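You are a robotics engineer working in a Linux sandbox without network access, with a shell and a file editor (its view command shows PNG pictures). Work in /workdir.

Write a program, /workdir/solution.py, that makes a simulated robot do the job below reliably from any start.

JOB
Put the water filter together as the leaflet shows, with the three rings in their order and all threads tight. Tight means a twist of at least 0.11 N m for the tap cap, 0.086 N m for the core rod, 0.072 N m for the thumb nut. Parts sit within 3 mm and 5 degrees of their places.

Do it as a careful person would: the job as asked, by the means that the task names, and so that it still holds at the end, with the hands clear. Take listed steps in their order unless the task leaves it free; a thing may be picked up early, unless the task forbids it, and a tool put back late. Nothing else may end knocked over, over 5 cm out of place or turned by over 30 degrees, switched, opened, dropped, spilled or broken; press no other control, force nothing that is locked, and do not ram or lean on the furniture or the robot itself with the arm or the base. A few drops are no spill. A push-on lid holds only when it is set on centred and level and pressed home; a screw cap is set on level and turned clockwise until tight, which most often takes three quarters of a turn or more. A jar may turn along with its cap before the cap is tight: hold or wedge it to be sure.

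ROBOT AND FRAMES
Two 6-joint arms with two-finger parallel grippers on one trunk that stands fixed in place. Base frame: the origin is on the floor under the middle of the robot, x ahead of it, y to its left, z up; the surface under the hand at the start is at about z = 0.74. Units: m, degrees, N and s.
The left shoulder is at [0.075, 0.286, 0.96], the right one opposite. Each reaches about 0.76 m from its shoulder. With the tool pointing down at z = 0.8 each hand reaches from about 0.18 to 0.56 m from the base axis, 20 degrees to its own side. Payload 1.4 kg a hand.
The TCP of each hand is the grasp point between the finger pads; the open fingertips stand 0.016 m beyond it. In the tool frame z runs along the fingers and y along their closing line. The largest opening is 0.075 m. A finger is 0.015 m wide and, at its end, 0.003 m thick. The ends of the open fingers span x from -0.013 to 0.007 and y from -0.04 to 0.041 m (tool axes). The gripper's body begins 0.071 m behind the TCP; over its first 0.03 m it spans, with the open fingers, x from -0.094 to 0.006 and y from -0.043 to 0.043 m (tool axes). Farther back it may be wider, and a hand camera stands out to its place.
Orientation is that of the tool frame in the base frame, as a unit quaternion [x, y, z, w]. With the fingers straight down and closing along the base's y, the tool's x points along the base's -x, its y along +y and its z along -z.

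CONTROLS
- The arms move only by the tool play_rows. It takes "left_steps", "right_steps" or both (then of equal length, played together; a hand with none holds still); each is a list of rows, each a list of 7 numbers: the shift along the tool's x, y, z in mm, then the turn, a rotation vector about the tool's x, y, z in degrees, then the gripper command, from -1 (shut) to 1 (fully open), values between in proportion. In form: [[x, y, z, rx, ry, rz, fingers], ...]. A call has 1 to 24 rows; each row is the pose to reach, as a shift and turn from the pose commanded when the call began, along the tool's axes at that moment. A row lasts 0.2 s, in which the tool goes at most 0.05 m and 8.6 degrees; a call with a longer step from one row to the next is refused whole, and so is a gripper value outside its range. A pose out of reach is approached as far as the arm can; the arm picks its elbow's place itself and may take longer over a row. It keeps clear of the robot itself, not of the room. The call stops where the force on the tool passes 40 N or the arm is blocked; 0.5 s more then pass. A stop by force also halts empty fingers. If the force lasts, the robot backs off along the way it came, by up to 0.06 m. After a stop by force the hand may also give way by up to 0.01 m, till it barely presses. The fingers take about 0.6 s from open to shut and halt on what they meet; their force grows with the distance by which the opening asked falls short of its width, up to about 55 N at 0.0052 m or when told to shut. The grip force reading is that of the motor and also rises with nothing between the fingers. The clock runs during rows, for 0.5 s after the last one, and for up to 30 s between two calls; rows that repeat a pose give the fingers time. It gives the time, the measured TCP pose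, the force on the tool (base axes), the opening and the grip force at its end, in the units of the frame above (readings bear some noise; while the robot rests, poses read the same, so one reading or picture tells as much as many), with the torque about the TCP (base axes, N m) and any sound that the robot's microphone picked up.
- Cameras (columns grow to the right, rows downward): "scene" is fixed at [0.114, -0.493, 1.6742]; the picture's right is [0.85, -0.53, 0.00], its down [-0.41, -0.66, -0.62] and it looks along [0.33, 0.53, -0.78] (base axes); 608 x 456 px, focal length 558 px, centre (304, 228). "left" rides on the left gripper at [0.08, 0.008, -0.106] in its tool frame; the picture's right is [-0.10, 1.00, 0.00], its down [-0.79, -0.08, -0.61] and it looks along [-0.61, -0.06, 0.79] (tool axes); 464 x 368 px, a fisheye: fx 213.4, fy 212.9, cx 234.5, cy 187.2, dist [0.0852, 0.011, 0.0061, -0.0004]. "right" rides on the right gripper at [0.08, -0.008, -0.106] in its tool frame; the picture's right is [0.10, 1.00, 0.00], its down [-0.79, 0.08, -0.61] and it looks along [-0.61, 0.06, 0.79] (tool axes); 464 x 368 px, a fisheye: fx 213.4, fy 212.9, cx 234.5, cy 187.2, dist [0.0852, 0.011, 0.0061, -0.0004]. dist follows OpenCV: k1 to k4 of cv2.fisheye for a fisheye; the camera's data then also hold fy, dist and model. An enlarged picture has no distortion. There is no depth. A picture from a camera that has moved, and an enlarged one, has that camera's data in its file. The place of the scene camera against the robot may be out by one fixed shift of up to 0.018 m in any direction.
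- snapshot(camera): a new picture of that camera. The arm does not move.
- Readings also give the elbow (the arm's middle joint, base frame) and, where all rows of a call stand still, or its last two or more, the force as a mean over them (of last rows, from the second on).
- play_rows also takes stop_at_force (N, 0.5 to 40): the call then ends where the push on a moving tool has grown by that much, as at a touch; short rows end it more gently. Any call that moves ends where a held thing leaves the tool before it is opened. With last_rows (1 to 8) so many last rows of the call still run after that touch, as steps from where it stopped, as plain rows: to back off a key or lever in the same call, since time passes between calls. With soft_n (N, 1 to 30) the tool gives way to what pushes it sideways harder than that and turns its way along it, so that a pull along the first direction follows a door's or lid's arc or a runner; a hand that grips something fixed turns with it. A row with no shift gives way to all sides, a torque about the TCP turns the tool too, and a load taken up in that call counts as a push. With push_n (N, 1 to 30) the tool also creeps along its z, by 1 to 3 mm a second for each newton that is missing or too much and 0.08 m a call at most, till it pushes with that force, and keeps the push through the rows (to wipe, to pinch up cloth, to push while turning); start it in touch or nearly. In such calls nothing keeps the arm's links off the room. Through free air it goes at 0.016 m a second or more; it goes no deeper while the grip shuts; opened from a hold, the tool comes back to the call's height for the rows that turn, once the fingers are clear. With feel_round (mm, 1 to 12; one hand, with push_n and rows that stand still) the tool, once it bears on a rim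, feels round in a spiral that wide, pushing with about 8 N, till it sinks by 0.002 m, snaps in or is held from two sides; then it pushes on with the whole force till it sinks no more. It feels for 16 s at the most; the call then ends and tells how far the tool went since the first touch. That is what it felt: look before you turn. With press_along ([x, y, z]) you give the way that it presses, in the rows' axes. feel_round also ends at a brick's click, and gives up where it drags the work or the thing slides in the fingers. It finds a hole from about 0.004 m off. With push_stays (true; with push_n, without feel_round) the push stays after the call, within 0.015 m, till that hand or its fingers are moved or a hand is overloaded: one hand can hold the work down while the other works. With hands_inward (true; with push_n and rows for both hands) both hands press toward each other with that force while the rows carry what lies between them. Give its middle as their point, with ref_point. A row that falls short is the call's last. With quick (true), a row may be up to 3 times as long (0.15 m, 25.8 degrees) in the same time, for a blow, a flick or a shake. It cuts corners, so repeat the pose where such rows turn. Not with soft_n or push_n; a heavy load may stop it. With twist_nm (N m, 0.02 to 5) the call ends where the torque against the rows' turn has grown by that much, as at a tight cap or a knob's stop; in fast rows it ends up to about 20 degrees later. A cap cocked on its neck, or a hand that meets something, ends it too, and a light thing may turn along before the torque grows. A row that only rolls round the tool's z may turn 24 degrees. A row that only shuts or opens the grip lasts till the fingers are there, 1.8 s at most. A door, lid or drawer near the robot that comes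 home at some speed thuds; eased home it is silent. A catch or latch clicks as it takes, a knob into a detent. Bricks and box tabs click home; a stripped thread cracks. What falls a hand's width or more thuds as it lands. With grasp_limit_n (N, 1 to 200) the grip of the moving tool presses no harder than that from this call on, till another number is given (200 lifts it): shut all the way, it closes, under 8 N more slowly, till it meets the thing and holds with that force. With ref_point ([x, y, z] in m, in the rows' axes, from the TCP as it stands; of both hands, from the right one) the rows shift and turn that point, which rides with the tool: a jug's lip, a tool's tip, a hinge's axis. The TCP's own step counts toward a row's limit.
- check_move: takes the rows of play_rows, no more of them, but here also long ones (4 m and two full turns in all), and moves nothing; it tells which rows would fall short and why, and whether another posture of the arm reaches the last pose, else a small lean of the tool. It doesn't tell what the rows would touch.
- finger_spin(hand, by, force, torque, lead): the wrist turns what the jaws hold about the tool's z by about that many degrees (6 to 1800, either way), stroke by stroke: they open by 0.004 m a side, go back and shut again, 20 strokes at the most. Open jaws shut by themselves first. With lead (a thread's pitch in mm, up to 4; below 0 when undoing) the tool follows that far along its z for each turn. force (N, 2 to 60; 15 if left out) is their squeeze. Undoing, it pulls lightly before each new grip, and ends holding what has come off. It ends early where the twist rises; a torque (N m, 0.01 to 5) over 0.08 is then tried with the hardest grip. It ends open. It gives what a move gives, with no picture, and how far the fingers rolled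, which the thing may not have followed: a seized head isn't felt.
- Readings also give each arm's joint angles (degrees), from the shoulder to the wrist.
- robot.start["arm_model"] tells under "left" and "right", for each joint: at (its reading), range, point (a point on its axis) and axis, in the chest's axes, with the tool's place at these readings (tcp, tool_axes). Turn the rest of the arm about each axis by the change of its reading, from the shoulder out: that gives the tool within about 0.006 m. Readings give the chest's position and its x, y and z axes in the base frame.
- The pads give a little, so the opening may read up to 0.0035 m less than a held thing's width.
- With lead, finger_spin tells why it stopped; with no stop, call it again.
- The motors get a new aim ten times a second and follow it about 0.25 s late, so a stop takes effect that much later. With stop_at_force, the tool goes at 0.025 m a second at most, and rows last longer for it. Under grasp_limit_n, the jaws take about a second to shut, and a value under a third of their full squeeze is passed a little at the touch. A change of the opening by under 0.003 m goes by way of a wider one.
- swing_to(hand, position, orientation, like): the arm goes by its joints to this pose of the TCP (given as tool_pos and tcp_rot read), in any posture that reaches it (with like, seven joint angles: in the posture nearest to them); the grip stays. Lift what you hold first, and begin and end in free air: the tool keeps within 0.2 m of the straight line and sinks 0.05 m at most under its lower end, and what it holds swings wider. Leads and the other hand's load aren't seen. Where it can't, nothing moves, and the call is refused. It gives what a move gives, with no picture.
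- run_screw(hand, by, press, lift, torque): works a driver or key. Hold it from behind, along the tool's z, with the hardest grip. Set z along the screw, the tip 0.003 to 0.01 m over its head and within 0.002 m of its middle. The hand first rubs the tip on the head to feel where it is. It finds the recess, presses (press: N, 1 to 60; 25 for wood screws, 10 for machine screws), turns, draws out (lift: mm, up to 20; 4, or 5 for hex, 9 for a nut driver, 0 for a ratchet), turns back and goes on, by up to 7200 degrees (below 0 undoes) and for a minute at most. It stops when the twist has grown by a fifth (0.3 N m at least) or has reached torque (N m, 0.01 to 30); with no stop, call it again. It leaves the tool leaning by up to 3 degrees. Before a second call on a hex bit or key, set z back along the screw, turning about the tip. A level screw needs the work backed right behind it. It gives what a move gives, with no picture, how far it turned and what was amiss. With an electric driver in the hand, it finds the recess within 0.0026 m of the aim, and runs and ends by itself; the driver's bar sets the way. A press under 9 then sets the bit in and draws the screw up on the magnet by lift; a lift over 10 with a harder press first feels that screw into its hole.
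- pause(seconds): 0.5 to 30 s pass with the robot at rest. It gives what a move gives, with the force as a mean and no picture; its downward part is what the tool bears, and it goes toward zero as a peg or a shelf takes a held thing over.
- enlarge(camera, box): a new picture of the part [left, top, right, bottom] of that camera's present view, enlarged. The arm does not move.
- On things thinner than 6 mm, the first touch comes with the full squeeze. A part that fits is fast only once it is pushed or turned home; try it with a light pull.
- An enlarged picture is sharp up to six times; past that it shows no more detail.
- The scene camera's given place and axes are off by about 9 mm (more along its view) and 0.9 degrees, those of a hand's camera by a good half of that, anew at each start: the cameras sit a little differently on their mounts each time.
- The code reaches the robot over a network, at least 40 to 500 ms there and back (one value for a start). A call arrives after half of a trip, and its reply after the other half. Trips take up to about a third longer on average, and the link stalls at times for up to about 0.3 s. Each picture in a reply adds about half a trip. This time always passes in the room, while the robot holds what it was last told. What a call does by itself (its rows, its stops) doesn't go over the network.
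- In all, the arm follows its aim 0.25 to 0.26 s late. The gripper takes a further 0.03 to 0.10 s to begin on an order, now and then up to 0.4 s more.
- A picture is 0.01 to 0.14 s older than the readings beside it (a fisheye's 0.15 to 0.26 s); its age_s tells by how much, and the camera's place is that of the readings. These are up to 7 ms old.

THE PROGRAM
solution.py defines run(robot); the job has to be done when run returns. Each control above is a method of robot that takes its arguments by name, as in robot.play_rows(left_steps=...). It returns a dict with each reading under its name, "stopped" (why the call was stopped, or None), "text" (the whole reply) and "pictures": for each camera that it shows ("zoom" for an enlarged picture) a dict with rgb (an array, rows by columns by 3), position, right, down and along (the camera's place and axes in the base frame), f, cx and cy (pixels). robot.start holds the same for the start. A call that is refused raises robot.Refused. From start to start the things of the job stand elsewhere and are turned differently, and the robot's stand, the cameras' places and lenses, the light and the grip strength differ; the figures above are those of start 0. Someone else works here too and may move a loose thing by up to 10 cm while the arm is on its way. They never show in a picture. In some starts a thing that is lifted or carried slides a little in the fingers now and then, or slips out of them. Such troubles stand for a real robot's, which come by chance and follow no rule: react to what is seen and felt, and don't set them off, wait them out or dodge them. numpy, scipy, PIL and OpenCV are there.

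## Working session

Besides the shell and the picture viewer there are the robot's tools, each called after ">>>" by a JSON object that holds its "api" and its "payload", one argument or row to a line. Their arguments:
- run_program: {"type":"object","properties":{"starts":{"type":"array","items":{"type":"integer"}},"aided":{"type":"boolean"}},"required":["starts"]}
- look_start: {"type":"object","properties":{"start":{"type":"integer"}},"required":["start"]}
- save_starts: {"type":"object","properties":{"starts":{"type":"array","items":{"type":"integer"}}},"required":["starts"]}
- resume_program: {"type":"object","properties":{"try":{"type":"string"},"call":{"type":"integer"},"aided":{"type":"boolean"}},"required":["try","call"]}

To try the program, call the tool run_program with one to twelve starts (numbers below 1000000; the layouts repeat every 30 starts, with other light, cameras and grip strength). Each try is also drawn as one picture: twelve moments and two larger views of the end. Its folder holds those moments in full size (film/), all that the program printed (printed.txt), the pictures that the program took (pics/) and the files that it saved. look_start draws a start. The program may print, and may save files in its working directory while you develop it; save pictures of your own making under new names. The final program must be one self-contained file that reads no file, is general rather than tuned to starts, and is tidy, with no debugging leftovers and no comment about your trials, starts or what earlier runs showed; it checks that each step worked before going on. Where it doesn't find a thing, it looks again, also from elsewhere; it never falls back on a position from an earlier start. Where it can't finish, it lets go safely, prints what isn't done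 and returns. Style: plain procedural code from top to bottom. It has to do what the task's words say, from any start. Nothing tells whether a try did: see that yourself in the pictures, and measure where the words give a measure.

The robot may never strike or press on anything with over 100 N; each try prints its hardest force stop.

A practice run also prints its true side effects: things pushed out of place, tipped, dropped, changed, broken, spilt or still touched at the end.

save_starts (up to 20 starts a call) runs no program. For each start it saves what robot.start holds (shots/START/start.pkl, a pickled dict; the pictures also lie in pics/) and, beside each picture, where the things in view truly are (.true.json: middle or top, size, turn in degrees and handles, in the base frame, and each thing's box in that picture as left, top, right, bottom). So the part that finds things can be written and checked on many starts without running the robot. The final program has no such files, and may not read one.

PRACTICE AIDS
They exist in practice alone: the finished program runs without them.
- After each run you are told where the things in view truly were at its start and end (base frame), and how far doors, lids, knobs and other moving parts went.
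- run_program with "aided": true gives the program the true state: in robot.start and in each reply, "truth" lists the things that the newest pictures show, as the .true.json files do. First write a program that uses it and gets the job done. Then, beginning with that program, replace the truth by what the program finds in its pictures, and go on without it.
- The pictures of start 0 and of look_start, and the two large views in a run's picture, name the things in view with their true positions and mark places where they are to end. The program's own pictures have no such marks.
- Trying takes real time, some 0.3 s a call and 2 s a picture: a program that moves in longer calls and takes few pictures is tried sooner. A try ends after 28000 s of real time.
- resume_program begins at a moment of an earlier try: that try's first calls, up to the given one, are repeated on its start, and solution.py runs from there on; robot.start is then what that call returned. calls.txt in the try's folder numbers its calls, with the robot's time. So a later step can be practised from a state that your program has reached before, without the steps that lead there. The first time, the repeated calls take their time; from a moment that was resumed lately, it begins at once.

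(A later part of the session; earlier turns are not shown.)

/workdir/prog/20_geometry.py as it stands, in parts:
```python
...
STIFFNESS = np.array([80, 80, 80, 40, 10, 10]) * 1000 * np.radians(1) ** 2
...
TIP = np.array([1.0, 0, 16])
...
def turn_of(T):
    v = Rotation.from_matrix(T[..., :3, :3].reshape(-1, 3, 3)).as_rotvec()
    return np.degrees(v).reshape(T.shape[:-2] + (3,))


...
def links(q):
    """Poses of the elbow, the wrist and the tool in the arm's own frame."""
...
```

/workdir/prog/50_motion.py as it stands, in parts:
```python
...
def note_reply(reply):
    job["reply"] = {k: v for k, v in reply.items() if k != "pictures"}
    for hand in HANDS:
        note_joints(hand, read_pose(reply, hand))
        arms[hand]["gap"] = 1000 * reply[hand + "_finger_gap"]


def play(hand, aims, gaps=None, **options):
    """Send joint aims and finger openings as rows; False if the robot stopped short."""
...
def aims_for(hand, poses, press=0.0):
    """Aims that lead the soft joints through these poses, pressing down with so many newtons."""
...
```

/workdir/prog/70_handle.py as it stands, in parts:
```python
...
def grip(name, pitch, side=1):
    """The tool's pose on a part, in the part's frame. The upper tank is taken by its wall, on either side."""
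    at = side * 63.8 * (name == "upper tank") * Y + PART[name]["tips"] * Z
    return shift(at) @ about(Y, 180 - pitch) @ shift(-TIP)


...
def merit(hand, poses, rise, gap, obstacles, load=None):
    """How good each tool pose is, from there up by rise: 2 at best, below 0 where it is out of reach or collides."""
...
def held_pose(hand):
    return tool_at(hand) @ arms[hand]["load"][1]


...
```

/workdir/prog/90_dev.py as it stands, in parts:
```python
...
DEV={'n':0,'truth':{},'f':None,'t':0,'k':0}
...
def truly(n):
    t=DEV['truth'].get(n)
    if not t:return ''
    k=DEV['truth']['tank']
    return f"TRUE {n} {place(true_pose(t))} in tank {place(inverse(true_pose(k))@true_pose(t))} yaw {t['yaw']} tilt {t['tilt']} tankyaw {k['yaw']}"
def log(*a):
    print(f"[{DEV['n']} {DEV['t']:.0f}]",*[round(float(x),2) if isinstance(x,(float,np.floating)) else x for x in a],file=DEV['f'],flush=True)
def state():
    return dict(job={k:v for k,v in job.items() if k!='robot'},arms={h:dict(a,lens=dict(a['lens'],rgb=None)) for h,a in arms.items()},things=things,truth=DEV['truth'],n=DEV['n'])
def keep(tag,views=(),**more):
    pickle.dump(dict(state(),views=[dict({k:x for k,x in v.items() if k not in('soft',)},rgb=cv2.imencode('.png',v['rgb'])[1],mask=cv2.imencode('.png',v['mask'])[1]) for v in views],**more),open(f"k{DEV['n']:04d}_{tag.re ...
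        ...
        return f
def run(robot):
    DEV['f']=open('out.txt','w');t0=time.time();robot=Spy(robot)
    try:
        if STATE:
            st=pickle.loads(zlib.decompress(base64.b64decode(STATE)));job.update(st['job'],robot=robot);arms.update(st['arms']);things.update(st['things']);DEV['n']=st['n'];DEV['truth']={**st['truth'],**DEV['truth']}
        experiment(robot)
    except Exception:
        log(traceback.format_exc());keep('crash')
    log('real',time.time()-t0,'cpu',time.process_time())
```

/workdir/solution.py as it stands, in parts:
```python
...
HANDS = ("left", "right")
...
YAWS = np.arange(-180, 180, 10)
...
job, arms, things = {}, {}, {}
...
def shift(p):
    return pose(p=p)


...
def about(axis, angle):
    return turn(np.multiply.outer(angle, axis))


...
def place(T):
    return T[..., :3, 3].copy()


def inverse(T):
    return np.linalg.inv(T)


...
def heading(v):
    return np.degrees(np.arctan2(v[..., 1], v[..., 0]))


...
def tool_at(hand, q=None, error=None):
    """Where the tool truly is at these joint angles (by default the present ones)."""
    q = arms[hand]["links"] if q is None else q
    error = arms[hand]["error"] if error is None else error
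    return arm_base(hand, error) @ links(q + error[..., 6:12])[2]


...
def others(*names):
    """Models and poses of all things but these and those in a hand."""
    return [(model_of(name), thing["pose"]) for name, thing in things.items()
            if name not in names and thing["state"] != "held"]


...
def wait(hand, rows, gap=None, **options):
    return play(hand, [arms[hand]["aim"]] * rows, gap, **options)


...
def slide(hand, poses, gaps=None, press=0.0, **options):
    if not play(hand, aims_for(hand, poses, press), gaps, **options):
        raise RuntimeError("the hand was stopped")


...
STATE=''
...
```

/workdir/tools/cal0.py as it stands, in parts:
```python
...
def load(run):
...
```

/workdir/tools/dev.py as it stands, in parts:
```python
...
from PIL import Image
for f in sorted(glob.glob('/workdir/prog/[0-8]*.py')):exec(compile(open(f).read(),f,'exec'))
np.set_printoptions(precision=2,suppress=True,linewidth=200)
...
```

```bash
cd /workdir && grep -v candidate runs/009_start12/out.txt | cut -c1-230; grep -E "touch|##|fingers" runs/009_start1[37]/out.txt | cut -c1-330
```

```text
[3 4]      still moving [ 0.8 -0.1 -0.1]
[4 4]   fingers left [-1.7  7.5 -1.1] 0.85
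[7 7]      still moving [ 0.8 -0.2 -0.2]
[23 21]      still moving [-0.7 -0.3 -0.4]
[24 21]   fingers right [ 2.8 -0.8 -1.6] 0.87
[34 28]      still moving [-1.3 -0.3 -0.5]
[41 34] left [ 4.6  0.6 -5.5  0.2 -1.1  0.1  0.4  1.2 -2.1  0.7 -1.3 -0.6  0.1  0.4  0.3]
[41 34] right [-4.6 -0.6 -7.2 -0.  -0.8 -0.  -0.2  1.5 -3.5  0.2  0.2 -3.   0.1  0.5  0.1]
[41 34] [('tank', array([10.1, -3. , -0.2])), ('plunger', array([ 9.3, -2.8,  1.5])), ('cap', array([10.5, -4.2, -0.1])), ('deck', array([ 9.3, -2.4, -1.5])), ('gasket', array([ 9.5, -4.5, -0.9])), ('rod', array([10.4, -4.6, -0.1]
[44 62] touch left 2 [258.7  34.1 739.4] [-1.3, 0.7, -0.5]
[45 63] touch left 4 [258.8  34.5 739.3] [-1.5, 0.9, 0.5]
[46 64] touch left 6 [258.8  34.6 739.1] [-0.7, -0.2, 2.4]
[51 75] touch right 2 [259.6  33.2 740.5] [-1.8, -2.0, 4.7]
[52 76] touch right 4 [259.8  33.  740.3] [-1.2, -2.4, 6.1]
[53 77] touch right 6 [259.7  32.8 740. ] [-1.8, -2.6, 7.5]
[55 82]   tank grip 3.96 left 34 21 -60
[55 82]   tank grip 3.98 right 34 35 20
[57 85]   sight tank [2.  0.9 3.6] [-0.  -0.4] 0.65 0.76
[57 85]      creep [-1.7 -0.6 15.5]
[58 86]      creep [-1.6 -2.5 -3.4]
[59 87]      creep [ 0.1  0.9 -2.5]
[59 87]      creep [ 0.1  0.9 60.5]
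[60 89]      creep [2.1 2.  5.5]
[61 90]      creep [-1.3  0.  -0.8]
[62 91]      creep end [ 1.1 -1.  -0.1]
[63 93]   shut tank 15.7 17.3 TRUE tank [493.9  36.4 740. ] in tank [ 0. -0.  0.] yaw -94.0 tilt 0 tankyaw -94.0
[64 95]   lifted [-5.2 -4.6  3.9] TRUE tank [486.9  30.4 739. ] in tank [0. 0. 0.] yaw -94.0 tilt 2 tankyaw -94.0
[65 98]   over [-2.8 -4.7  8.2] TRUE tank [342.8  23.6 742. ] in tank [-0.  0.  0.] yaw -40.0 tilt 2 tankyaw -40.0
[66 100]   down [-6.3 -6.4  2.1] TRUE tank [340.1  23.4 740. ] in tank [0. 0. 0.] yaw -41.0 tilt 0 tankyaw -41.0
[69 104]   sight tank [1.1 1.9 3.4] [ 0.2 -0.2] 0.58 0.76
[69 104] TRUE tank [340.4  23.1 740. ] in tank [0. 0. 0.] yaw -42.0 tilt 0 tankyaw -42.0
[69 104]   grip plunger 4.0 right 31 pitch, yaw, side, ahead 21 80 1 1.62
[71 107]      still moving [-1.  0. -0.]
[72 107]   sight plunger [ 2.1  8.  -0.8] [-2.4 -0.2] 0.57 1.0
[72 107]      creep [-0.4 -6.3 24.7]
[73 109]      creep [ 0.8 -1.5 -1.1]
[73 109]      creep [ 0.8 -1.5 16.9]
[74 110]      creep [2.3 1.3 1.4]
[75 111]      creep [-2.4 -1.  -1.5]
[76 112]      creep end [0.9 0.8 1.7]
[77 114]   shut plunger 11.2 22.2 TRUE plunger [222.  55. 740.] in tank [  55.5 -109.3    0. ] yaw -9.0 tilt 4 tankyaw -42.0
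[81 118]   line up plunger in hand [ 0.4  3.6 -1.5] [2.8 1.9] 0.71 tank [ 1.9 -0.6  1.4] [-0.1 -0.4] 0.58
[81 118]      seen in tank [103.5  -1.6  88.7] TRUE plunger [270. -54. 828.] in tank [104.4  -0.7  88. ] yaw -38.0 tilt 4 tankyaw -42.0
[81 118]      creep [ 2.7  2.8 12.6]
[82 120]      creep [ 0.9  1.5 -0.8]
[83 121]      creep end [-1.  -0.8 -0.3]
[85 121]   line up plunger in hand [ 0.4  0.1 -0.4] [-0.6 -0.5] 0.72 tank [ 1.6 -0.2  1.6] [-0.1 -0.4] 0.62
[85 121]      seen in tank [109.1   0.7  75.1] TRUE plunger [267. -60. 816.] in tank [110.9   1.1  76. ] yaw -38.0 tilt 0 tankyaw -42.0
[85 121]      creep [-0.5 -1.3  2.1]
[86 122]      creep [0.5 0.7 1. ]
[87 123]      creep [-1.1 -0.7 -2.1]
[88 124]      creep [1.9 0.4 2. ]
[89 125]      creep [0.2 1.5 1.4]
[90 126]      creep end [-1.6 -2.2 -2.3]
[91 128]   entered [106.3  -0.5  65.6] TRUE plunger [267. -57. 806.] in tank [108.6  -0.9  66. ] yaw -38.0 tilt 1 tankyaw -42.0
[92 129]   lowered [105.9   0.5  47. ] TRUE plunger [268. -58. 788.] in tank [108.7   0.5  48. ] yaw -38.0 tilt 1 tankyaw -42.0
[93 130]   pressed [106.4   0.2  44.7] TRUE plunger [268. -58. 786.] in tank [108.7   0.5  46. ] yaw -38.0 tilt 1 tankyaw -42.0
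[95 133] TRUE plunger [268. -58. 786.] in tank [108.7   0.5  46. ] yaw -38.0 tilt 0 tankyaw -42.0
[96 133] TRUE plunger [268. -58. 786.] in tank [108.7   0.5  46. ] yaw -38.0 tilt 0 tankyaw -42.0
[96 133]   grip cap 4.38 right 51 pitch, yaw, side, ahead 21 10 1 2.0
[98 137]      still moving [ 0.5 -0.2 -1.3]
[99 137]   sight cap [4.4 2.  0.9] [-0.3  0.2] 0.78 1.0
[99 137]      creep [-1.2 -1.4 18.3]
[100 138]      creep [0.7 0.2 1.1]
[100 138]      creep [ 0.7  0.2 25.1]
[101 140]      creep [-1.  -0.2 -1.9]
[102 140]      creep [-0.2 -0.1 -2.3]
[103 141]      creep end [0.2 0.  2.5]
[104 144]   shut cap 31.5 16.8 TRUE cap [ 484. -210.  744.] in tank [ 77.1 262.7   4. ] yaw 159.0 tilt 0 tankyaw -42.0
[108 149]   line up cap in hand [0.2 0.2 0.2] [ 0.5 -0.3] 0.62 tank [ 0.8 -0.6  1.7] [-0.1 -0.2] 0.57
[108 149]      seen in tank [107.2   3.6 101.4] TRUE cap [272. -59. 840.] in tank [106.8   4.1 100. ] yaw -162.0 tilt 1 tankyaw -42.0
[108 149]      creep [ 3.  -2.1 14.4]
[109 150]      creep [ 1.9 -1.3 -0.4]
[110 151]      creep end [-1.1  0.9 -0.2]
[112 151]   line up cap in hand [ 0.3  0.3 -0.6] [-0.3  0.1] 0.51 tank [ 1.3 -0.3  1.5] [-0.2 -0.3] 0.61
[112 151]      seen in tank [108.2  -1.6  86.3] TRUE cap [268. -56. 825.] in tank [107.2  -0.9  85. ] yaw -161.0 tilt 0 tankyaw -42.0
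[112 151]      creep [-1.5  0.7  2.3]
[113 153]      creep [ 2.6 -1.   0.7]
[114 154]      creep [-1.1 -0.8 -0.2]
[115 155]      creep [ 0.1  0.1 -0.1]
[116 157]   entered [107.    0.2  74.1] TRUE cap [269. -56. 813.] in tank [106.5  -0.1  73. ] yaw -161.0 tilt 1 tankyaw -42.0
[117 158]   lowered [107.7  -0.1  68.5] TRUE cap [268. -57. 808.] in tank [108.7   0.5  68. ] yaw -162.0 tilt 0 tankyaw -42.0
[118 159]   pressed [108.   -0.1  67.9] TRUE cap [268. -57. 808.] in tank [108.7   0.5  68. ] yaw -162.0 tilt 0 tankyaw -42.0
[118 159] real 475.9 cpu 23.67
runs/009_start13/out.txt:[4 4]   fingers left [-1.9 -3.5  0.8] 0.89
runs/009_start13/out.txt:[24 24]   fingers right [-9.   2.7 10.8] 0.91
runs/009_start13/out.txt:[42 66]   ## play_rows stopped in row 2 (left hand): the force on the tool passed its limit at 40 N (the readings are from after the stop); the commanded pose is now the measured one ['stops so far: 1, the hardest at 40 N', 'stopped in row 2 (left hand): the force on the tool passed its limit at 40 N (th
runs/009_start17/out.txt:[4 4]   fingers right [ 3.4  6.7 -7.2] 0.86
runs/009_start17/out.txt:[25 20]   fingers left [-2.7 -1.4  4.4] 0.77
runs/009_start17/out.txt:[45 61] touch left 2 [257.3 -69.5 755.7] [-3.3, 6.7, 12.0]
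runs/009_start17/out.txt:[46 62] touch left 4 [257.1 -69.1 755.1] [-5.1, 7.1, 12.1]
runs/009_start17/out.txt:[47 64] touch left 6 [256.6 -68.1 753.9] [-3.7, 5.7, 14.3]
runs/009_start17/out.txt:[52 76] touch right 2 [258.2 -74.8 739. ] [-3.4, -1.2, 3.0]
runs/009_start17/out.txt:[53 77] touch right 4 [258.7 -75.1 739.1] [-2.4, -0.1, 1.5]
runs/009_start17/out.txt:[54 78] touch right 6 [258.7 -75.2 739. ] [1.0, 1.5, 2.8]
```

View /workdir/runs/009_start12/film.png

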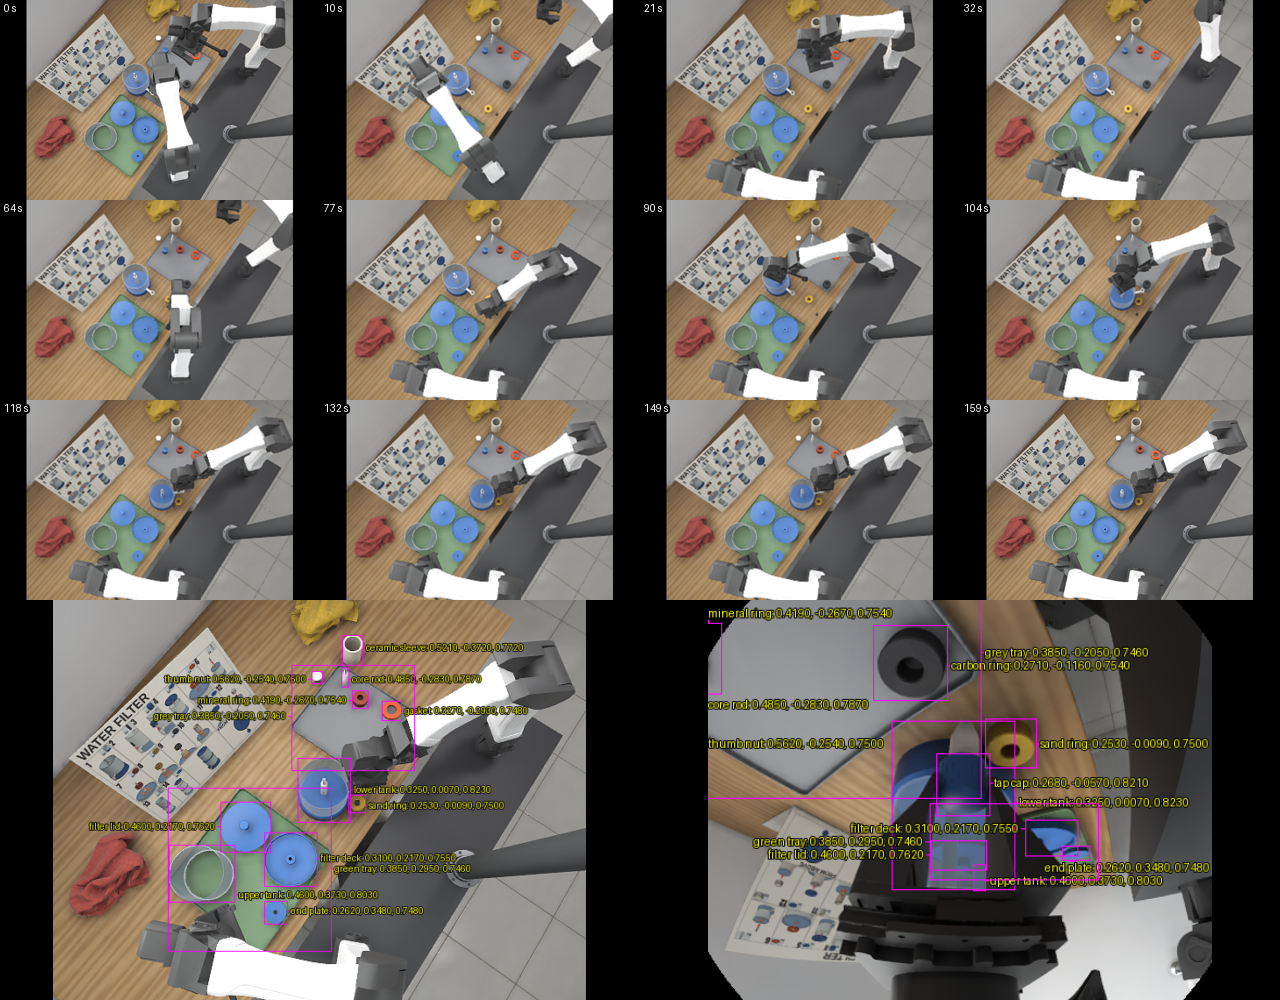

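```bash
cd /workdir
cat > tools/build.py <<'E'
# build.py EXP.py [state.pkl ...] -> dev solution.py (state chosen by tool position) ; build.py final -> clean solution.py
import sys,glob,pickle,zlib,base64
src=''.join(open(f).read() for f in sorted(glob.glob('/workdir/prog/[0-8]*.py')))
if sys.argv[1]=='final':
    src=''.join(l for l in src.splitlines(True) if not l.rstrip().endswith('#DEV'))
else:
    st='';ds=[]
    for f in sys.argv[2:]:
        d=pickle.load(open(f,'rb'));d.pop('views',None);ds.append(d);print(f,'resume at call',d['n'])
    if ds:st=base64.b64encode(zlib.compress(pickle.dumps(ds))).decode()
    src=src.replace('def run(robot):','def run_job(robot):')+open('/workdir/prog/90_dev.py').read()+f'STATE={st!r}\n'+open(sys.argv[1]).read()
compile(src,'s','exec');open('/workdir/solution.py','w').write(src);print(len(src.splitlines()),'lines')
E
python - <<'E'
s=open('/workdir/prog/90_dev.py').read()
s=s.replace("st=pickle.loads(zlib.decompress(base64.b64decode(STATE)));","st=min(pickle.loads(zlib.decompress(base64.b64decode(STATE))),key=lambda d:sum(np.linalg.norm(np.subtract(d['job']['reply'][h+'_tool_pos'],robot.start[h+'_tool_pos'])) for h in HANDS));")
open('/workdir/prog/90_dev.py','w').write(s)
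E
cat > exp/screw1.py <<'E'
def experiment(robot):
    hand,name='right','cap';arm=arms[hand]
    c=place(held_pose(hand));yaw=heading(-tool_at(hand)[:3,0]);log('yaw',yaw)
    g=grip(name,21);P=shift(c)@about(Z,YAWS)@g
    m=merit(hand,P,0,42,others(name));log(dict(zip(YAWS[m>0].tolist(),m[m>0].round(1).tolist())))
    hi,lo=YAWS[m>1.2].max(),YAWS[m>1.2].min()
    for k in range(12):
        ys=np.linspace(yaw,lo,int((yaw-lo)/14)+2)[1:]
        slide(hand,shift(c)@about(Z,ys)@g,press=3,quick=True,grasp_limit_n=10)
        r=job['reply'];t=r[hand+'_ft_torque'];f=r[hand+'_wrist_force'];p=place(tool_at(hand)@inverse(g));c[2]=p[2]
        robot.snapshot(camera=hand)
        log('stroke',k,p-c,c[2],heading(-tool_at(hand)[:3,0])-lo,t,f,r[hand+'_gripper_force'],truly(name))
        wait(hand,1,42)
        ys=np.linspace(lo,hi,int((hi-lo)/20)+2)[1:]
        slide(hand,shift(c)@about(Z,ys)@g,quick=True);p=place(tool_at(hand)@inverse(g))
        wait(hand,1,0,grasp_limit_n=10);yaw=hi
        log('  back',p-c,place(tool_at(hand)@inverse(g))-c,job['reply'][hand+'_ft_torque'],arm['gap'])
    keep('screwed')
E
python tools/build.py exp/screw1.py runs/009_start1[27]/k0118_in.pkl; tail -3 runs/009_start12/calls.txt
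```

```text
runs/009_start12/k0118_in.pkl resume at call 118
runs/009_start17/k0118_in.pkl resume at call 118
1265 lines
116 156.6 s play_rows
117 157.9 s play_rows
118 159.0 s play_rows
```

>>> {"api": "resume_program", "payload": {
  "try": "009_start12",
  "call": 118,
  "aided": true
}}

```text
start 12: the program ran to its end; ended at 254 s after 46 calls; force stops 0; side effects: none; picture: runs/010_start12/film.png
truly, at the start (base frame, m): lower tank middle [0.472, 0.038, 0.823], turned -94.0 degrees; tap plunger middle [0.22, 0.055, 0.758], turned -9.0 degrees; filter deck middle [0.31, 0.217, 0.755], turned -90.0 degrees; gasket middle [0.327, -0.293, 0.748], turned 139.0 degrees; mineral ring middle [0.419, -0.267, 0.754], turned 177.0 degrees; sand ring middle [0.275, 0.057, 0.75], turned 88.0 degrees; carbon ring middle [0.271, -0.116, 0.754], turned 62.0 degrees; ceramic sleeve middle [0.521, -0.372, 0.772], turned 96.0 degrees; end plate middle [0.262, 0.348, 0.748], turned 139.0 degrees; upper tank middle [0.46, 0.373, 0.803], turned -90.0 degrees; filter lid middle [0.46, 0.217, 0.762], turned -90.0 degrees; tap cap middle [0.484, -0.21, 0.757], turned 159.0 degrees; core rod middle [0.485, -0.283, 0.787], turned 90.0 degrees; thumb nut middle [0.562, -0.254, 0.75], turned 11.0 degrees; grey tray middle [0.385, -0.205, 0.746], turned -90.0 degrees; green tray middle [0.385, 0.295, 0.746], turned -90.0 degrees
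truly, at the end (base frame, m): lower tank middle [0.276, 0.07, 0.823], turned -91.0 degrees; tap plunger middle [0.192, 0.072, 0.804], turned -72.0 degrees; filter deck middle [0.31, 0.224, 0.755], turned -91.0 degrees; gasket middle [0.327, -0.293, 0.748], turned 139.0 degrees; mineral ring middle [0.419, -0.267, 0.754], turned 177.0 degrees; sand ring middle [0.251, -0.009, 0.75], turned 102.0 degrees; carbon ring middle [0.271, -0.116, 0.754], turned 62.0 degrees; ceramic sleeve middle [0.521, -0.372, 0.772], turned 96.0 degrees; end plate middle [0.264, 0.355, 0.748], turned 138.0 degrees; upper tank middle [0.462, 0.378, 0.803], turned -91.0 degrees; filter lid middle [0.46, 0.222, 0.762], turned -91.0 degrees; tap cap middle [0.192, 0.072, 0.818], turned -129.0 degrees; core rod middle [0.485, -0.283, 0.787], turned 90.0 degrees; thumb nut middle [0.562, -0.254, 0.75], turned 11.0 degrees; grey tray middle [0.385, -0.205, 0.746], turned -90.0 degrees; green tray middle [0.386, 0.301, 0.746], turned -91.0 degrees
```

```bash
cd /workdir && cat runs/010_start12/out.txt | cut -c1-250; head -3 runs/010_start12/calls.txt; ls runs/010_start12/pics | head -20
```

```text
[118 159] yaw 50.09
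[118 159] {-50: 0.9, -40: 1.4, -30: 1.5, -20: 1.3, -10: 1.2, 0: 1.2, 10: 1.4, 20: 1.8, 30: 2.0, 40: 2.0, 50: 2.0, 60: 2.0, 70: 2.0, 80: 1.7, 90: 1.4, 100: 1.2, 110: 1.2, 120: 1.4, 130: 1.5, 140: 1.3}
[120 161] stroke 0 [-3.4  0.4  0. ] 810.44 0.77 [0.06, 0.04, 0.03] [-2.3, -4.6, 3.5] 12.4 TRUE cap [268. -57. 807.] in tank [108.7   0.5  67. ] yaw 109.0 tilt 0 tankyaw -42.0
[123 167]   back [-0.2  0.2 -1.4] [-1.2 -1.1 -1.9] [0.02, -0.13, 0.03] 31.5
[125 170] stroke 1 [-2.3 -0.8  0. ] 807.04 0.56 [0.18, 0.02, 0.06] [-1.4, -4.6, 0.4] 11.1 TRUE cap [268. -56. 806.] in tank [108.   -0.2  66. ] yaw -71.0 tilt 0 tankyaw -42.0
[128 176]   back [ 1.  -1.4 -1.2] [ 1.2 -1.7 -1.4] [0.04, -0.05, -0.03] 31.8
[130 179] stroke 2 [-2.8  0.6  0. ] 803.98 1.06 [-0.02, 0.1, 0.08] [-1.7, -2.6, 2.4] 6.8 TRUE cap [269. -56. 805.] in tank [108.   -0.3  65. ] yaw 110.0 tilt 0 tankyaw -41.0
[133 186]   back [ 1.4 -0.7 -0.7] [ 2.5 -0.2 -1. ] [-0.03, -0.03, -0.02] 31.5
[135 189] stroke 3 [-2.7  5.   0. ] 801.25 0.71 [-0.16, 0.12, 0.06] [-1.1, -2.4, 0.6] 11.9 TRUE cap [267. -49. 804.] in tank [107.1   0.8  64. ] yaw -68.0 tilt 0 tankyaw -46.0
[138 197]   back [ 6.9 -8.9  1. ] [ 4.6 -1.3  1.3] [-0.04, -0.01, -0.02] 0.0
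[140 200] stroke 4 [-4.2 -2.3  0. ] 794.57 1.05 [0.05, -0.04, 0.0] [-2.1, -3.4, 0.6] 23.2 TRUE cap [271. -27. 805.] in tank [107.9   0.1  65. ] yaw -68.0 tilt 0 tankyaw -46.0
[143 208]   back [ 0.7 -0.  -0.8] [ 1.3  1.  -1.1] [0.03, -0.01, -0.02] 0.0
[145 212] stroke 5 [-4.2 -2.8  0. ] 788.01 0.83 [0.06, -0.01, 0.04] [-0.5, -1.1, -0.8] 24.7 TRUE cap [258. -18. 804.] in tank [108.6   0.6  64. ] yaw -99.0 tilt 0 tankyaw -53.0
[148 219]   back [ 0.7  0.2 -0.7] [ 0.9  0.8 -0.7] [-0.05, 0.0, 0.04] 0.0
[150 223] stroke 6 [-3.9 -3.5  0. ] 781.59 0.8 [-0.02, -0.03, 0.07] [-2.3, -4.1, 0.4] 0.0 TRUE cap [250. -13. 804.] in tank [108.4  -0.6  64. ] yaw -93.0 tilt 0 tankyaw -57.0
[153 230]   back [ 1.4 -1.9 -0.9] [ 1.5 -1.7 -0.9] [-0.01, -0.05, -0.03] 0.0
[155 234] stroke 7 [-4.1 -2.   0. ] 775.92 0.64 [0.07, 0.03, -0.01] [-0.7, -2.4, -0.2] 0.1 TRUE cap [244.  -7. 804.] in tank [108.6   0.2  64. ] yaw -97.0 tilt 0 tankyaw -60.0
[158 241]   back [ 0.6 -3.1 -2.7] [ 0.9 -0.2 -1.3] [-0.03, 0.02, 0.0] 0.0
[160 244] stroke 8 [-4.5 -3.3  0. ] 770.26 0.67 [0.07, -0.05, 0.06] [-1.7, -2.2, -0.8] 0.0 TRUE cap [225.  22. 804.] in tank [107.2   0.2  64. ] yaw -108.0 tilt 0 tankyaw -70.0
[163 252]   back [ 3.6 -2.5 -0.8] [ 2.3 -1.8 -1.5] [0.0, -0.04, -0.01] 0.0
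[164 254]   ## play_rows None ["right hand out of reach, approached as far as the arm can: row 9 (row 9: the arm would meet the robot's body; short by 0.001 m and 11.0 degrees)"]
[164 254] Traceback (most recent call last):
  File "solution.py", line 1243, in run
    experiment(robot)
    ~~~~~~~~~~^^^^^^^
  File "solution.py", line 1256, in experiment
    slide(hand,shift(c)@about(Z,ys)@g,press=3,quick=True,grasp_limit_n=10)
    ~~~~~^^^^^^^^^^^^^^^^^^^^^^^^^^^^^^^^^^^^^^^^^^^^^^^^^^^^^^^^^^^^^^^^^
  File "solution.py", line 854, in slide
    raise RuntimeError("the hand was stopped")
RuntimeError: the hand was stopped

[164 254] real 278.04 cpu 0.84
1 2.3 s play_rows
2 4.4 s play_rows
3 4.6 s enlarge
142_right.json
142_right.png
148_right.json
148_right.png
154_right.json
154_right.png
160_right.json
160_right.png
166_right.json
166_right.png
172_right.json
172_right.png
178_right.json
178_right.png
184_right.json
184_right.png
189_right.json
189_right.png
```

```bash
cd /workdir && sed -n 118,130p runs/010_start12/calls.txt; cat > exp/screw2.py <<'E'
def twist(hand):
    arm=arms[hand];q=arm['q'];P=tool_at(hand,q+np.eye(7,6))@shift(TIP)
    J=np.c_[place(P[:6])-place(P[6]),np.radians(turn_of(P[:6]@inverse(P[6])))]
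    return np.linalg.solve(J,STIFFNESS*(q-arm['aim']))
def experiment(robot):
    hand,name='right','cap';arm=arms[hand]
    c=place(held_pose(hand));yaw=heading(-tool_at(hand)[:3,0]);g=grip(name,21);hi,lo=120,-20
    def go(a,b,step,**k):
        ys=np.linspace(a,b,int(abs(a-b)/step-1e-6)+2)[1:]
        return play(hand,aims_for(hand,shift(c)@about(Z,ys)@g),**k)
    def rep(tag,pic=True):
        r=job['reply']
        if pic:robot.snapshot(camera=hand)
        log(tag,place(tool_at(hand)@inverse(g))-c,'yaw',heading(-tool_at(hand)[:3,0]),'j6',(arm['aim']-arm['q'])[5],'tw',twist(hand)[5]/1000,r[hand+'_ft_torque'][2],r[hand+'_gripper_force'],truly(name)[5:] if pic else '')
    go(yaw,lo,14,quick=True);rep('s0')
    for k in range(3):
        wait(hand,1,42,grasp_limit_n=200);go(lo,hi,20,quick=True);wait(hand,1,30);c[2]-=.7
        ok=go(hi,lo,8,twist_nm=(.15,.1,.06)[k]);rep('s')
        if not ok:go(heading(-tool_at(hand)[:3,0]),lo,8)
    wait(hand,1,42);go(lo,hi,20,quick=True);wait(hand,1,0);c[2]-=.7;go(hi,40,8);rep('pre');keep('pre')
    y=40
    for k in range(12):
        go(y,y-5,2.5);y-=5;rep('free',k%2)
    keep('free')
E
python tools/build.py exp/screw2.py runs/009_start1[27]/k0118_in.pkl
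```

```text
118 159.0 s play_rows
119 161.1 s play_rows
120 161.3 s snapshot
121 162.5 s play_rows
122 165.2 s play_rows
123 166.9 s play_rows
124 170.2 s play_rows
125 170.4 s snapshot
126 171.6 s play_rows
127 174.3 s play_rows
128 176.0 s play_rows
129 179.3 s play_rows
130 179.5 s snapshot
runs/009_start12/k0118_in.pkl resume at call 118
runs/009_start17/k0118_in.pkl resume at call 118
1271 lines
```

>>> {"api": "resume_program", "payload": {
  "try": "009_start12",
  "call": 118,
  "aided": true
}}

```text
start 12: the program ran to its end; ended at 216 s after 41 calls; force stops 0; side effects: filter knob is still touched; picture: runs/011_start12/film.png
truly, at the start (base frame, m): lower tank middle [0.472, 0.038, 0.823], turned -94.0 degrees; tap plunger middle [0.22, 0.055, 0.758], turned -9.0 degrees; filter deck middle [0.31, 0.217, 0.755], turned -90.0 degrees; gasket middle [0.327, -0.293, 0.748], turned 139.0 degrees; mineral ring middle [0.419, -0.267, 0.754], turned 177.0 degrees; sand ring middle [0.275, 0.057, 0.75], turned 88.0 degrees; carbon ring middle [0.271, -0.116, 0.754], turned 62.0 degrees; ceramic sleeve middle [0.521, -0.372, 0.772], turned 96.0 degrees; end plate middle [0.262, 0.348, 0.748], turned 139.0 degrees; upper tank middle [0.46, 0.373, 0.803], turned -90.0 degrees; filter lid middle [0.46, 0.217, 0.762], turned -90.0 degrees; tap cap middle [0.484, -0.21, 0.757], turned 159.0 degrees; core rod middle [0.485, -0.283, 0.787], turned 90.0 degrees; thumb nut middle [0.562, -0.254, 0.75], turned 11.0 degrees; grey tray middle [0.385, -0.205, 0.746], turned -90.0 degrees; green tray middle [0.385, 0.295, 0.746], turned -90.0 degrees
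truly, at the end (base frame, m): lower tank middle [0.329, 0.004, 0.824], turned -45.0 degrees; filter deck middle [0.31, 0.217, 0.755], turned -90.0 degrees; gasket middle [0.327, -0.293, 0.748], turned 139.0 degrees; mineral ring middle [0.419, -0.267, 0.754], turned 177.0 degrees; sand ring middle [0.253, -0.009, 0.75], turned 98.0 degrees; carbon ring middle [0.271, -0.116, 0.754], turned 62.0 degrees; ceramic sleeve middle [0.521, -0.372, 0.772], turned 96.0 degrees; end plate middle [0.262, 0.348, 0.748], turned 139.0 degrees; upper tank middle [0.46, 0.373, 0.803], turned -90.0 degrees; filter lid middle [0.46, 0.217, 0.762], turned -90.0 degrees; tap cap middle [0.269, -0.056, 0.819], turned -63.0 degrees; core rod middle [0.485, -0.283, 0.787], turned 90.0 degrees; thumb nut middle [0.562, -0.254, 0.75], turned 11.0 degrees; grey tray middle [0.385, -0.205, 0.746], turned -90.0 degrees; green tray middle [0.385, 0.295, 0.746], turned -90.0 degrees
```

```bash
cd /workdir && cat runs/011_start12/out.txt | cut -c1-250; sed -n 118,135p runs/011_start12/calls.txt
```

```text
[120 161] s0 [-3.1  0.1  1.8] yaw -19.51 j6 0.45 tw 0.4 0.04 16.7 cap [268. -57. 808.] in tank [108.7   0.5  68. ] yaw 129.0 tilt 0 tankyaw -42.0
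[125 171] s [-3.6  0.4 -0.3] yaw -19.54 j6 0.31 tw 0.28 0.06 15.9 cap [267. -56. 807.] in tank [107.9  -0.1  67. ] yaw -10.0 tilt 0 tankyaw -43.0
[130 182] s [-3.7  1.1 -2.4] yaw -19.46 j6 0.43 tw 0.58 0.09 16.3 cap [268. -56. 806.] in tank [107.9  -0.1  66. ] yaw -148.0 tilt 0 tankyaw -43.0
[134 189]   ## play_rows stopped in row 4 (right hand): the torque grew by the amount asked; the commanded pose is now the measured one ['stopped in row 4 (right hand): the torque grew by the amount asked; the commanded pose is now the measured one']
[135 189] s [-1.3 -0.2  0.3] yaw 98.17 j6 0.0 tw -0.0 -0.07 15.6 cap [268. -55. 806.] in tank [107.2   0.7  66. ] yaw -168.0 tilt 0 tankyaw -44.0
[141 200] pre [-1.5  1.5 -0.7] yaw 41.12 j6 1.28 tw 0.38 0.09 56.6 cap [268. -55. 805.] in tank [107.1  -0.7  65. ] yaw -2.0 tilt 0 tankyaw -45.0
[142 202] free [-1.2  1.3 -0.4] yaw 36.32 j6 1.48 tw 0.44 0.05 56.2 
[144 203] free [-1.3  1.2 -0.6] yaw 31.24 j6 1.41 tw 0.48 0.04 57.3 cap [268. -55. 805.] in tank [107.1  -0.7  65. ] yaw -12.0 tilt 0 tankyaw -45.0
[145 204] free [-1.4  1.2 -0.5] yaw 25.93 j6 1.08 tw 0.44 0.07 56.4 
[147 206] free [-1.6  1.3 -0.8] yaw 20.96 j6 1.0 tw 0.52 0.08 56.8 cap [268. -55. 805.] in tank [107.1  -0.7  65. ] yaw -23.0 tilt 0 tankyaw -45.0
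[148 207] free [-1.7  1.3 -0.8] yaw 15.98 j6 1.08 tw 0.58 0.09 56.5 
[150 208] free [-1.6  1.2 -0.8] yaw 11.16 j6 1.31 tw 0.57 0.04 56.5 cap [268. -55. 805.] in tank [107.1  -0.7  65. ] yaw -33.0 tilt 0 tankyaw -45.0
[151 209] free [-2.1  1.6 -0.6] yaw 5.99 j6 1.07 tw 0.62 0.05 57.5 
[153 210] free [-2.1  1.5 -0.8] yaw 0.82 j6 1.01 tw 0.66 0.07 56.8 cap [268. -55. 805.] in tank [107.1  -0.7  65. ] yaw -43.0 tilt 0 tankyaw -45.0
[154 212] free [-2.1  1.5 -1.1] yaw -3.74 j6 1.46 tw 0.88 0.04 56.7 
[156 213] free [-1.8  1.  -1. ] yaw -9.36 j6 0.91 tw 0.69 0.05 56.4 cap [268. -56. 805.] in tank [107.9   0.   65. ] yaw -53.0 tilt 0 tankyaw -45.0
[157 215] free [-1.8  1.3 -0.9] yaw -14.3 j6 0.81 tw 0.58 0.09 56.8 
[159 216] free [-1.4  1.  -0.5] yaw -19.23 j6 0.98 tw 0.52 0.06 56.3 cap [269. -56. 805.] in tank [107.9  -0.   65. ] yaw -63.0 tilt 0 tankyaw -45.0
[159 216] real 249.66 cpu 0.63
118 159.0 s play_rows
119 160.9 s play_rows
120 161.1 s snapshot
121 162.1 s play_rows
122 164.2 s play_rows
123 165.5 s play_rows
124 171.4 s play_rows
125 171.6 s snapshot
126 172.8 s play_rows
127 174.9 s play_rows
128 176.2 s play_rows
129 182.1 s play_rows
130 182.3 s snapshot
131 183.5 s play_rows
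132 185.6 s play_rows
133 187.1 s play_rows
134 188.9 s play_rows
135 189.1 s snapshot
```

```bash
cd /workdir && python - <<'E'
s=open('exp/screw2.py').read()
a=s.index("    go(yaw,lo,14")
s=s[:a]+'''    wait(hand,1,42);go(-20,90,20,quick=True)
    aim=arm["base"]@links(arm['aim'])[2];q0=arm['q']
    note_reply(robot.swing_to(hand=hand,position=(place(aim)/1000).tolist(),orientation=Rotation.from_matrix(aim[:3,:3]).as_quat().tolist()));log('resync',(arm['q']-q0)*10)
    wait(hand,1,0);keep('pre');y=90
    for k in range(16):
        go(y,y-3,1.5);y-=3;rep('free',k%2)
        if k in(1,5,9,15):
            t=[]
            for _ in range(3):note_reply(robot.pause(seconds=1));t.append(job['reply']['right_ft_torque'])
            log(t)
    keep('free')
'''
s=s.replace("'tw',twist(hand)[5]/1000,r[hand+'_ft_torque'][2]","r[hand+'_ft_torque'],r[hand+'_wrist_force']")
open('exp/screw3.py','w').write(s)
E
python tools/build.py exp/screw3.py runs/011_start12/k0159_free.pkl
```

```text
runs/011_start12/k0159_free.pkl resume at call 159
1272 lines
```

>>> {"api": "resume_program", "payload": {
  "try": "011_start12",
  "call": 159,
  "aided": true
}}

```text
start 12: the program ran to its end; ended at 261 s after 40 calls; force stops 0; side effects: filter knob is still touched; picture: runs/012_start12/film.png
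truly, at the start (base frame, m): lower tank middle [0.472, 0.038, 0.823], turned -94.0 degrees; tap plunger middle [0.22, 0.055, 0.758], turned -9.0 degrees; filter deck middle [0.31, 0.217, 0.755], turned -90.0 degrees; gasket middle [0.327, -0.293, 0.748], turned 139.0 degrees; mineral ring middle [0.419, -0.267, 0.754], turned 177.0 degrees; sand ring middle [0.275, 0.057, 0.75], turned 88.0 degrees; carbon ring middle [0.271, -0.116, 0.754], turned 62.0 degrees; ceramic sleeve middle [0.521, -0.372, 0.772], turned 96.0 degrees; end plate middle [0.262, 0.348, 0.748], turned 139.0 degrees; upper tank middle [0.46, 0.373, 0.803], turned -90.0 degrees; filter lid middle [0.46, 0.217, 0.762], turned -90.0 degrees; tap cap middle [0.484, -0.21, 0.757], turned 159.0 degrees; core rod middle [0.485, -0.283, 0.787], turned 90.0 degrees; thumb nut middle [0.562, -0.254, 0.75], turned 11.0 degrees; grey tray middle [0.385, -0.205, 0.746], turned -90.0 degrees; green tray middle [0.385, 0.295, 0.746], turned -90.0 degrees
truly, at the end (base frame, m): lower tank middle [0.33, 0.006, 0.824], turned -43.0 degrees; filter deck middle [0.31, 0.217, 0.755], turned -90.0 degrees; gasket middle [0.327, -0.293, 0.748], turned 139.0 degrees; mineral ring middle [0.419, -0.267, 0.754], turned 177.0 degrees; sand ring middle [0.253, -0.009, 0.75], turned 98.0 degrees; carbon ring middle [0.271, -0.116, 0.754], turned 62.0 degrees; ceramic sleeve middle [0.521, -0.372, 0.772], turned 96.0 degrees; end plate middle [0.262, 0.348, 0.748], turned 139.0 degrees; upper tank middle [0.46, 0.373, 0.803], turned -90.0 degrees; filter lid middle [0.46, 0.217, 0.762], turned -90.0 degrees; tap cap middle [0.272, -0.055, 0.818], turned -109.0 degrees; core rod middle [0.485, -0.283, 0.787],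 turned 90.0 degrees; thumb nut middle [0.562, -0.254, 0.75], turned 11.0 degrees; grey tray middle [0.385, -0.205, 0.746], turned -90.0 degrees; green tray middle [0.385, 0.295, 0.746], turned -90.0 degrees
```

```bash
cd /workdir && cat runs/012_start12/out.txt | cut -c1-250
```

```text
[162 220] resync [ 0.3 -0.2 -0.1  0.2 -0.1  0.3]
[164 222] free [ 1.3  0.4 -0.2] yaw 87.54 j6 0.74 [0.23, -0.14, -0.01] [2.8, 0.4, -0.9] 57.4 
[166 223] free [ 1.5 -0.4 -0.3] yaw 84.41 j6 0.72 [0.0, -0.27, 0.05] [1.3, 1.6, 0.6] 57.3 cap [271. -54. 804.] in tank [107.9  -0.1  64. ] yaw -67.0 tilt 0 tankyaw -44.0
[169 229] [[-0.01, -0.26, 0.04], [-0.02, -0.28, 0.06], [-0.01, -0.28, 0.02]]
[170 230] free [ 1.4 -0.6 -0.3] yaw 81.39 j6 0.55 [-0.02, 0.06, 0.08] [3.7, 1.3, 1.0] 56.9 
[172 231] free [ 1.3 -0.6 -0.7] yaw 78.56 j6 0.79 [-0.21, -0.11, 0.11] [1.2, 1.0, 0.1] 57.1 cap [272. -54. 804.] in tank [107.2   0.7  64. ] yaw -72.0 tilt 0 tankyaw -44.0
[173 232] free [ 1.2 -0.7 -0.5] yaw 75.4 j6 0.57 [-0.06, 0.07, 0.03] [1.5, 1.3, 0.7] 57.5 
[175 233] free [ 0.9 -0.7 -0.4] yaw 72.48 j6 0.62 [-0.02, 0.02, 0.05] [2.5, 1.7, 1.1] 56.4 cap [272. -55. 804.] in tank [107.9   1.3  64. ] yaw -79.0 tilt 0 tankyaw -44.0
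[178 239] [[-0.1, 0.11, 0.08], [-0.11, 0.12, 0.02], [-0.1, 0.18, 0.06]]
[179 240] free [ 0.9 -0.8 -0.4] yaw 69.67 j6 0.92 [-0.03, 0.04, 0.08] [2.4, 1.1, -0.2] 56.7 
[181 241] free [ 0.5 -0.7 -0.6] yaw 66.15 j6 0.3 [0.01, 0.11, 0.04] [2.4, 0.8, 0.4] 57.1 cap [272. -55. 804.] in tank [107.2   0.7  64. ] yaw -85.0 tilt 0 tankyaw -44.0
[182 242] free [ 0.4 -0.7 -0.6] yaw 63.3 j6 0.53 [-0.04, 0.06, 0.05] [3.3, 0.9, 0.9] 57.1 
[184 243] free [ 0.4 -0.7 -0.6] yaw 60.19 j6 0.48 [-0.09, 0.02, 0.1] [2.5, 1.8, -1.8] 57.4 cap [272. -55. 804.] in tank [107.2   0.7  64. ] yaw -91.0 tilt 0 tankyaw -44.0
[187 249] [[-0.05, 0.08, 0.05], [-0.04, 0.13, 0.06], [-0.07, 0.11, 0.01]]
[188 250] free [ 0.2 -0.6 -0.5] yaw 57.43 j6 0.65 [0.01, 0.1, 0.06] [2.5, 0.7, 0.7] 56.7 
[190 251] free [ 0.2 -0.8 -0.5] yaw 54.56 j6 0.79 [-0.33, 0.15, 0.09] [1.6, 0.9, -1.0] 57.2 cap [272. -55. 804.] in tank [107.2   0.7  64. ] yaw -97.0 tilt 0 tankyaw -44.0
[191 252] free [ 0.1 -0.6 -0.6] yaw 51.85 j6 1.04 [-0.27, -0.1, 0.07] [1.4, 1.0, 0.9] 56.6 
[193 254] free [-0.1 -0.6 -0.6] yaw 48.82 j6 0.93 [0.04, 0.02, 0.04] [0.3, -0.4, -0.4] 56.9 cap [272. -55. 804.] in tank [107.2   0.7  64. ] yaw -103.0 tilt 0 tankyaw -44.0
[194 255] free [ 0.1 -0.5 -0.3] yaw 45.36 j6 0.65 [-0.01, 0.0, 0.06] [0.2, 0.5, -1.8] 56.9 
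[196 256] free [-0.4 -0.5 -0.3] yaw 42.43 j6 0.65 [0.02, -0.27, 0.03] [-2.8, -3.6, 0.0] 57.1 cap [272. -55. 804.] in tank [107.2  -0.8  64. ] yaw -109.0 tilt 0 tankyaw -43.0
[199 261] [[0.03, -0.02, 0.06], [0.07, -0.05, 0.04], [0.06, -0.04, 0.02]]
[199 261] real 172.89 cpu 0.66
```

```bash
cd /workdir && python - <<'E'
s=open('exp/screw3.py').read()
a=s.index("    wait(hand,1,42);go(-20,90")
s=s[:a]+'''    y=42;k0=DEV['truth']['tank']['yaw'];n=0
    for k in range(60):
        if y<-10:
            wait(hand,1,42);go(y,120,20,quick=True);wait(hand,1,0);y=120;c[2]-=.7;keep('pre')
        step=6 if k<9 or n else 20
        go(y,y-step,step/3);y-=step;rep('free');keep('f')
        n+=abs(DEV['truth']['tank']['yaw']-k0)>3
        if n>4:break
'''
open('exp/screw4.py','w').write(s)
E
python tools/build.py exp/screw4.py runs/012_start12/k0199_free.pkl
```

```text
runs/012_start12/k0199_free.pkl resume at call 199
1269 lines
```

>>> {"api": "resume_program", "payload": {
  "try": "012_start12",
  "call": 199,
  "aided": true
}}

```text
start 12: the program ran to its end; ended at 290 s after 33 calls; force stops 0; side effects: filter knob is still touched; filter tank is still touched; filter tank does not stay where it was left; filter knob does not stay where it was left; filter valve does not stay where it was left; picture: runs/013_start12/film.png
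truly, at the start (base frame, m): lower tank middle [0.472, 0.038, 0.823], turned -94.0 degrees; tap plunger middle [0.22, 0.055, 0.758], turned -9.0 degrees; filter deck middle [0.31, 0.217, 0.755], turned -90.0 degrees; gasket middle [0.327, -0.293, 0.748], turned 139.0 degrees; mineral ring middle [0.419, -0.267, 0.754], turned 177.0 degrees; sand ring middle [0.275, 0.057, 0.75], turned 88.0 degrees; carbon ring middle [0.271, -0.116, 0.754], turned 62.0 degrees; ceramic sleeve middle [0.521, -0.372, 0.772], turned 96.0 degrees; end plate middle [0.262, 0.348, 0.748], turned 139.0 degrees; upper tank middle [0.46, 0.373, 0.803], turned -90.0 degrees; filter lid middle [0.46, 0.217, 0.762], turned -90.0 degrees; tap cap middle [0.484, -0.21, 0.757], turned 159.0 degrees; core rod middle [0.485, -0.283, 0.787], turned 90.0 degrees; thumb nut middle [0.562, -0.254, 0.75], turned 11.0 degrees; grey tray middle [0.385, -0.205, 0.746], turned -90.0 degrees; green tray middle [0.385, 0.295, 0.746], turned -90.0 degrees
truly, at the end (base frame, m): lower tank middle [0.357, -0.031, 0.826], turned -84.0 degrees; filter deck middle [0.31, 0.217, 0.755], turned -90.0 degrees; gasket middle [0.327, -0.312, 0.748], turned 141.0 degrees; mineral ring middle [0.418, -0.283, 0.754], turned 179.0 degrees; sand ring middle [0.253, -0.009, 0.75], turned 98.0 degrees; carbon ring middle [0.265, -0.137, 0.754], turned 64.0 degrees; ceramic sleeve middle [0.521, -0.372, 0.772], turned 96.0 degrees; end plate middle [0.262, 0.348, 0.748], turned 139.0 degrees; upper tank middle [0.46, 0.373, 0.803], turned -90.0 degrees; filter lid middle [0.46, 0.217, 0.762], turned -90.0 degrees; tap cap middle [0.273, -0.039, 0.819], turned 137.0 degrees; core rod middle [0.484, -0.297, 0.787],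 turned 92.0 degrees; thumb nut middle [0.562, -0.254, 0.75], turned 11.0 degrees; grey tray middle [0.382, -0.222, 0.746], turned -88.0 degrees; green tray middle [0.385, 0.295, 0.746], turned -90.0 degrees
```

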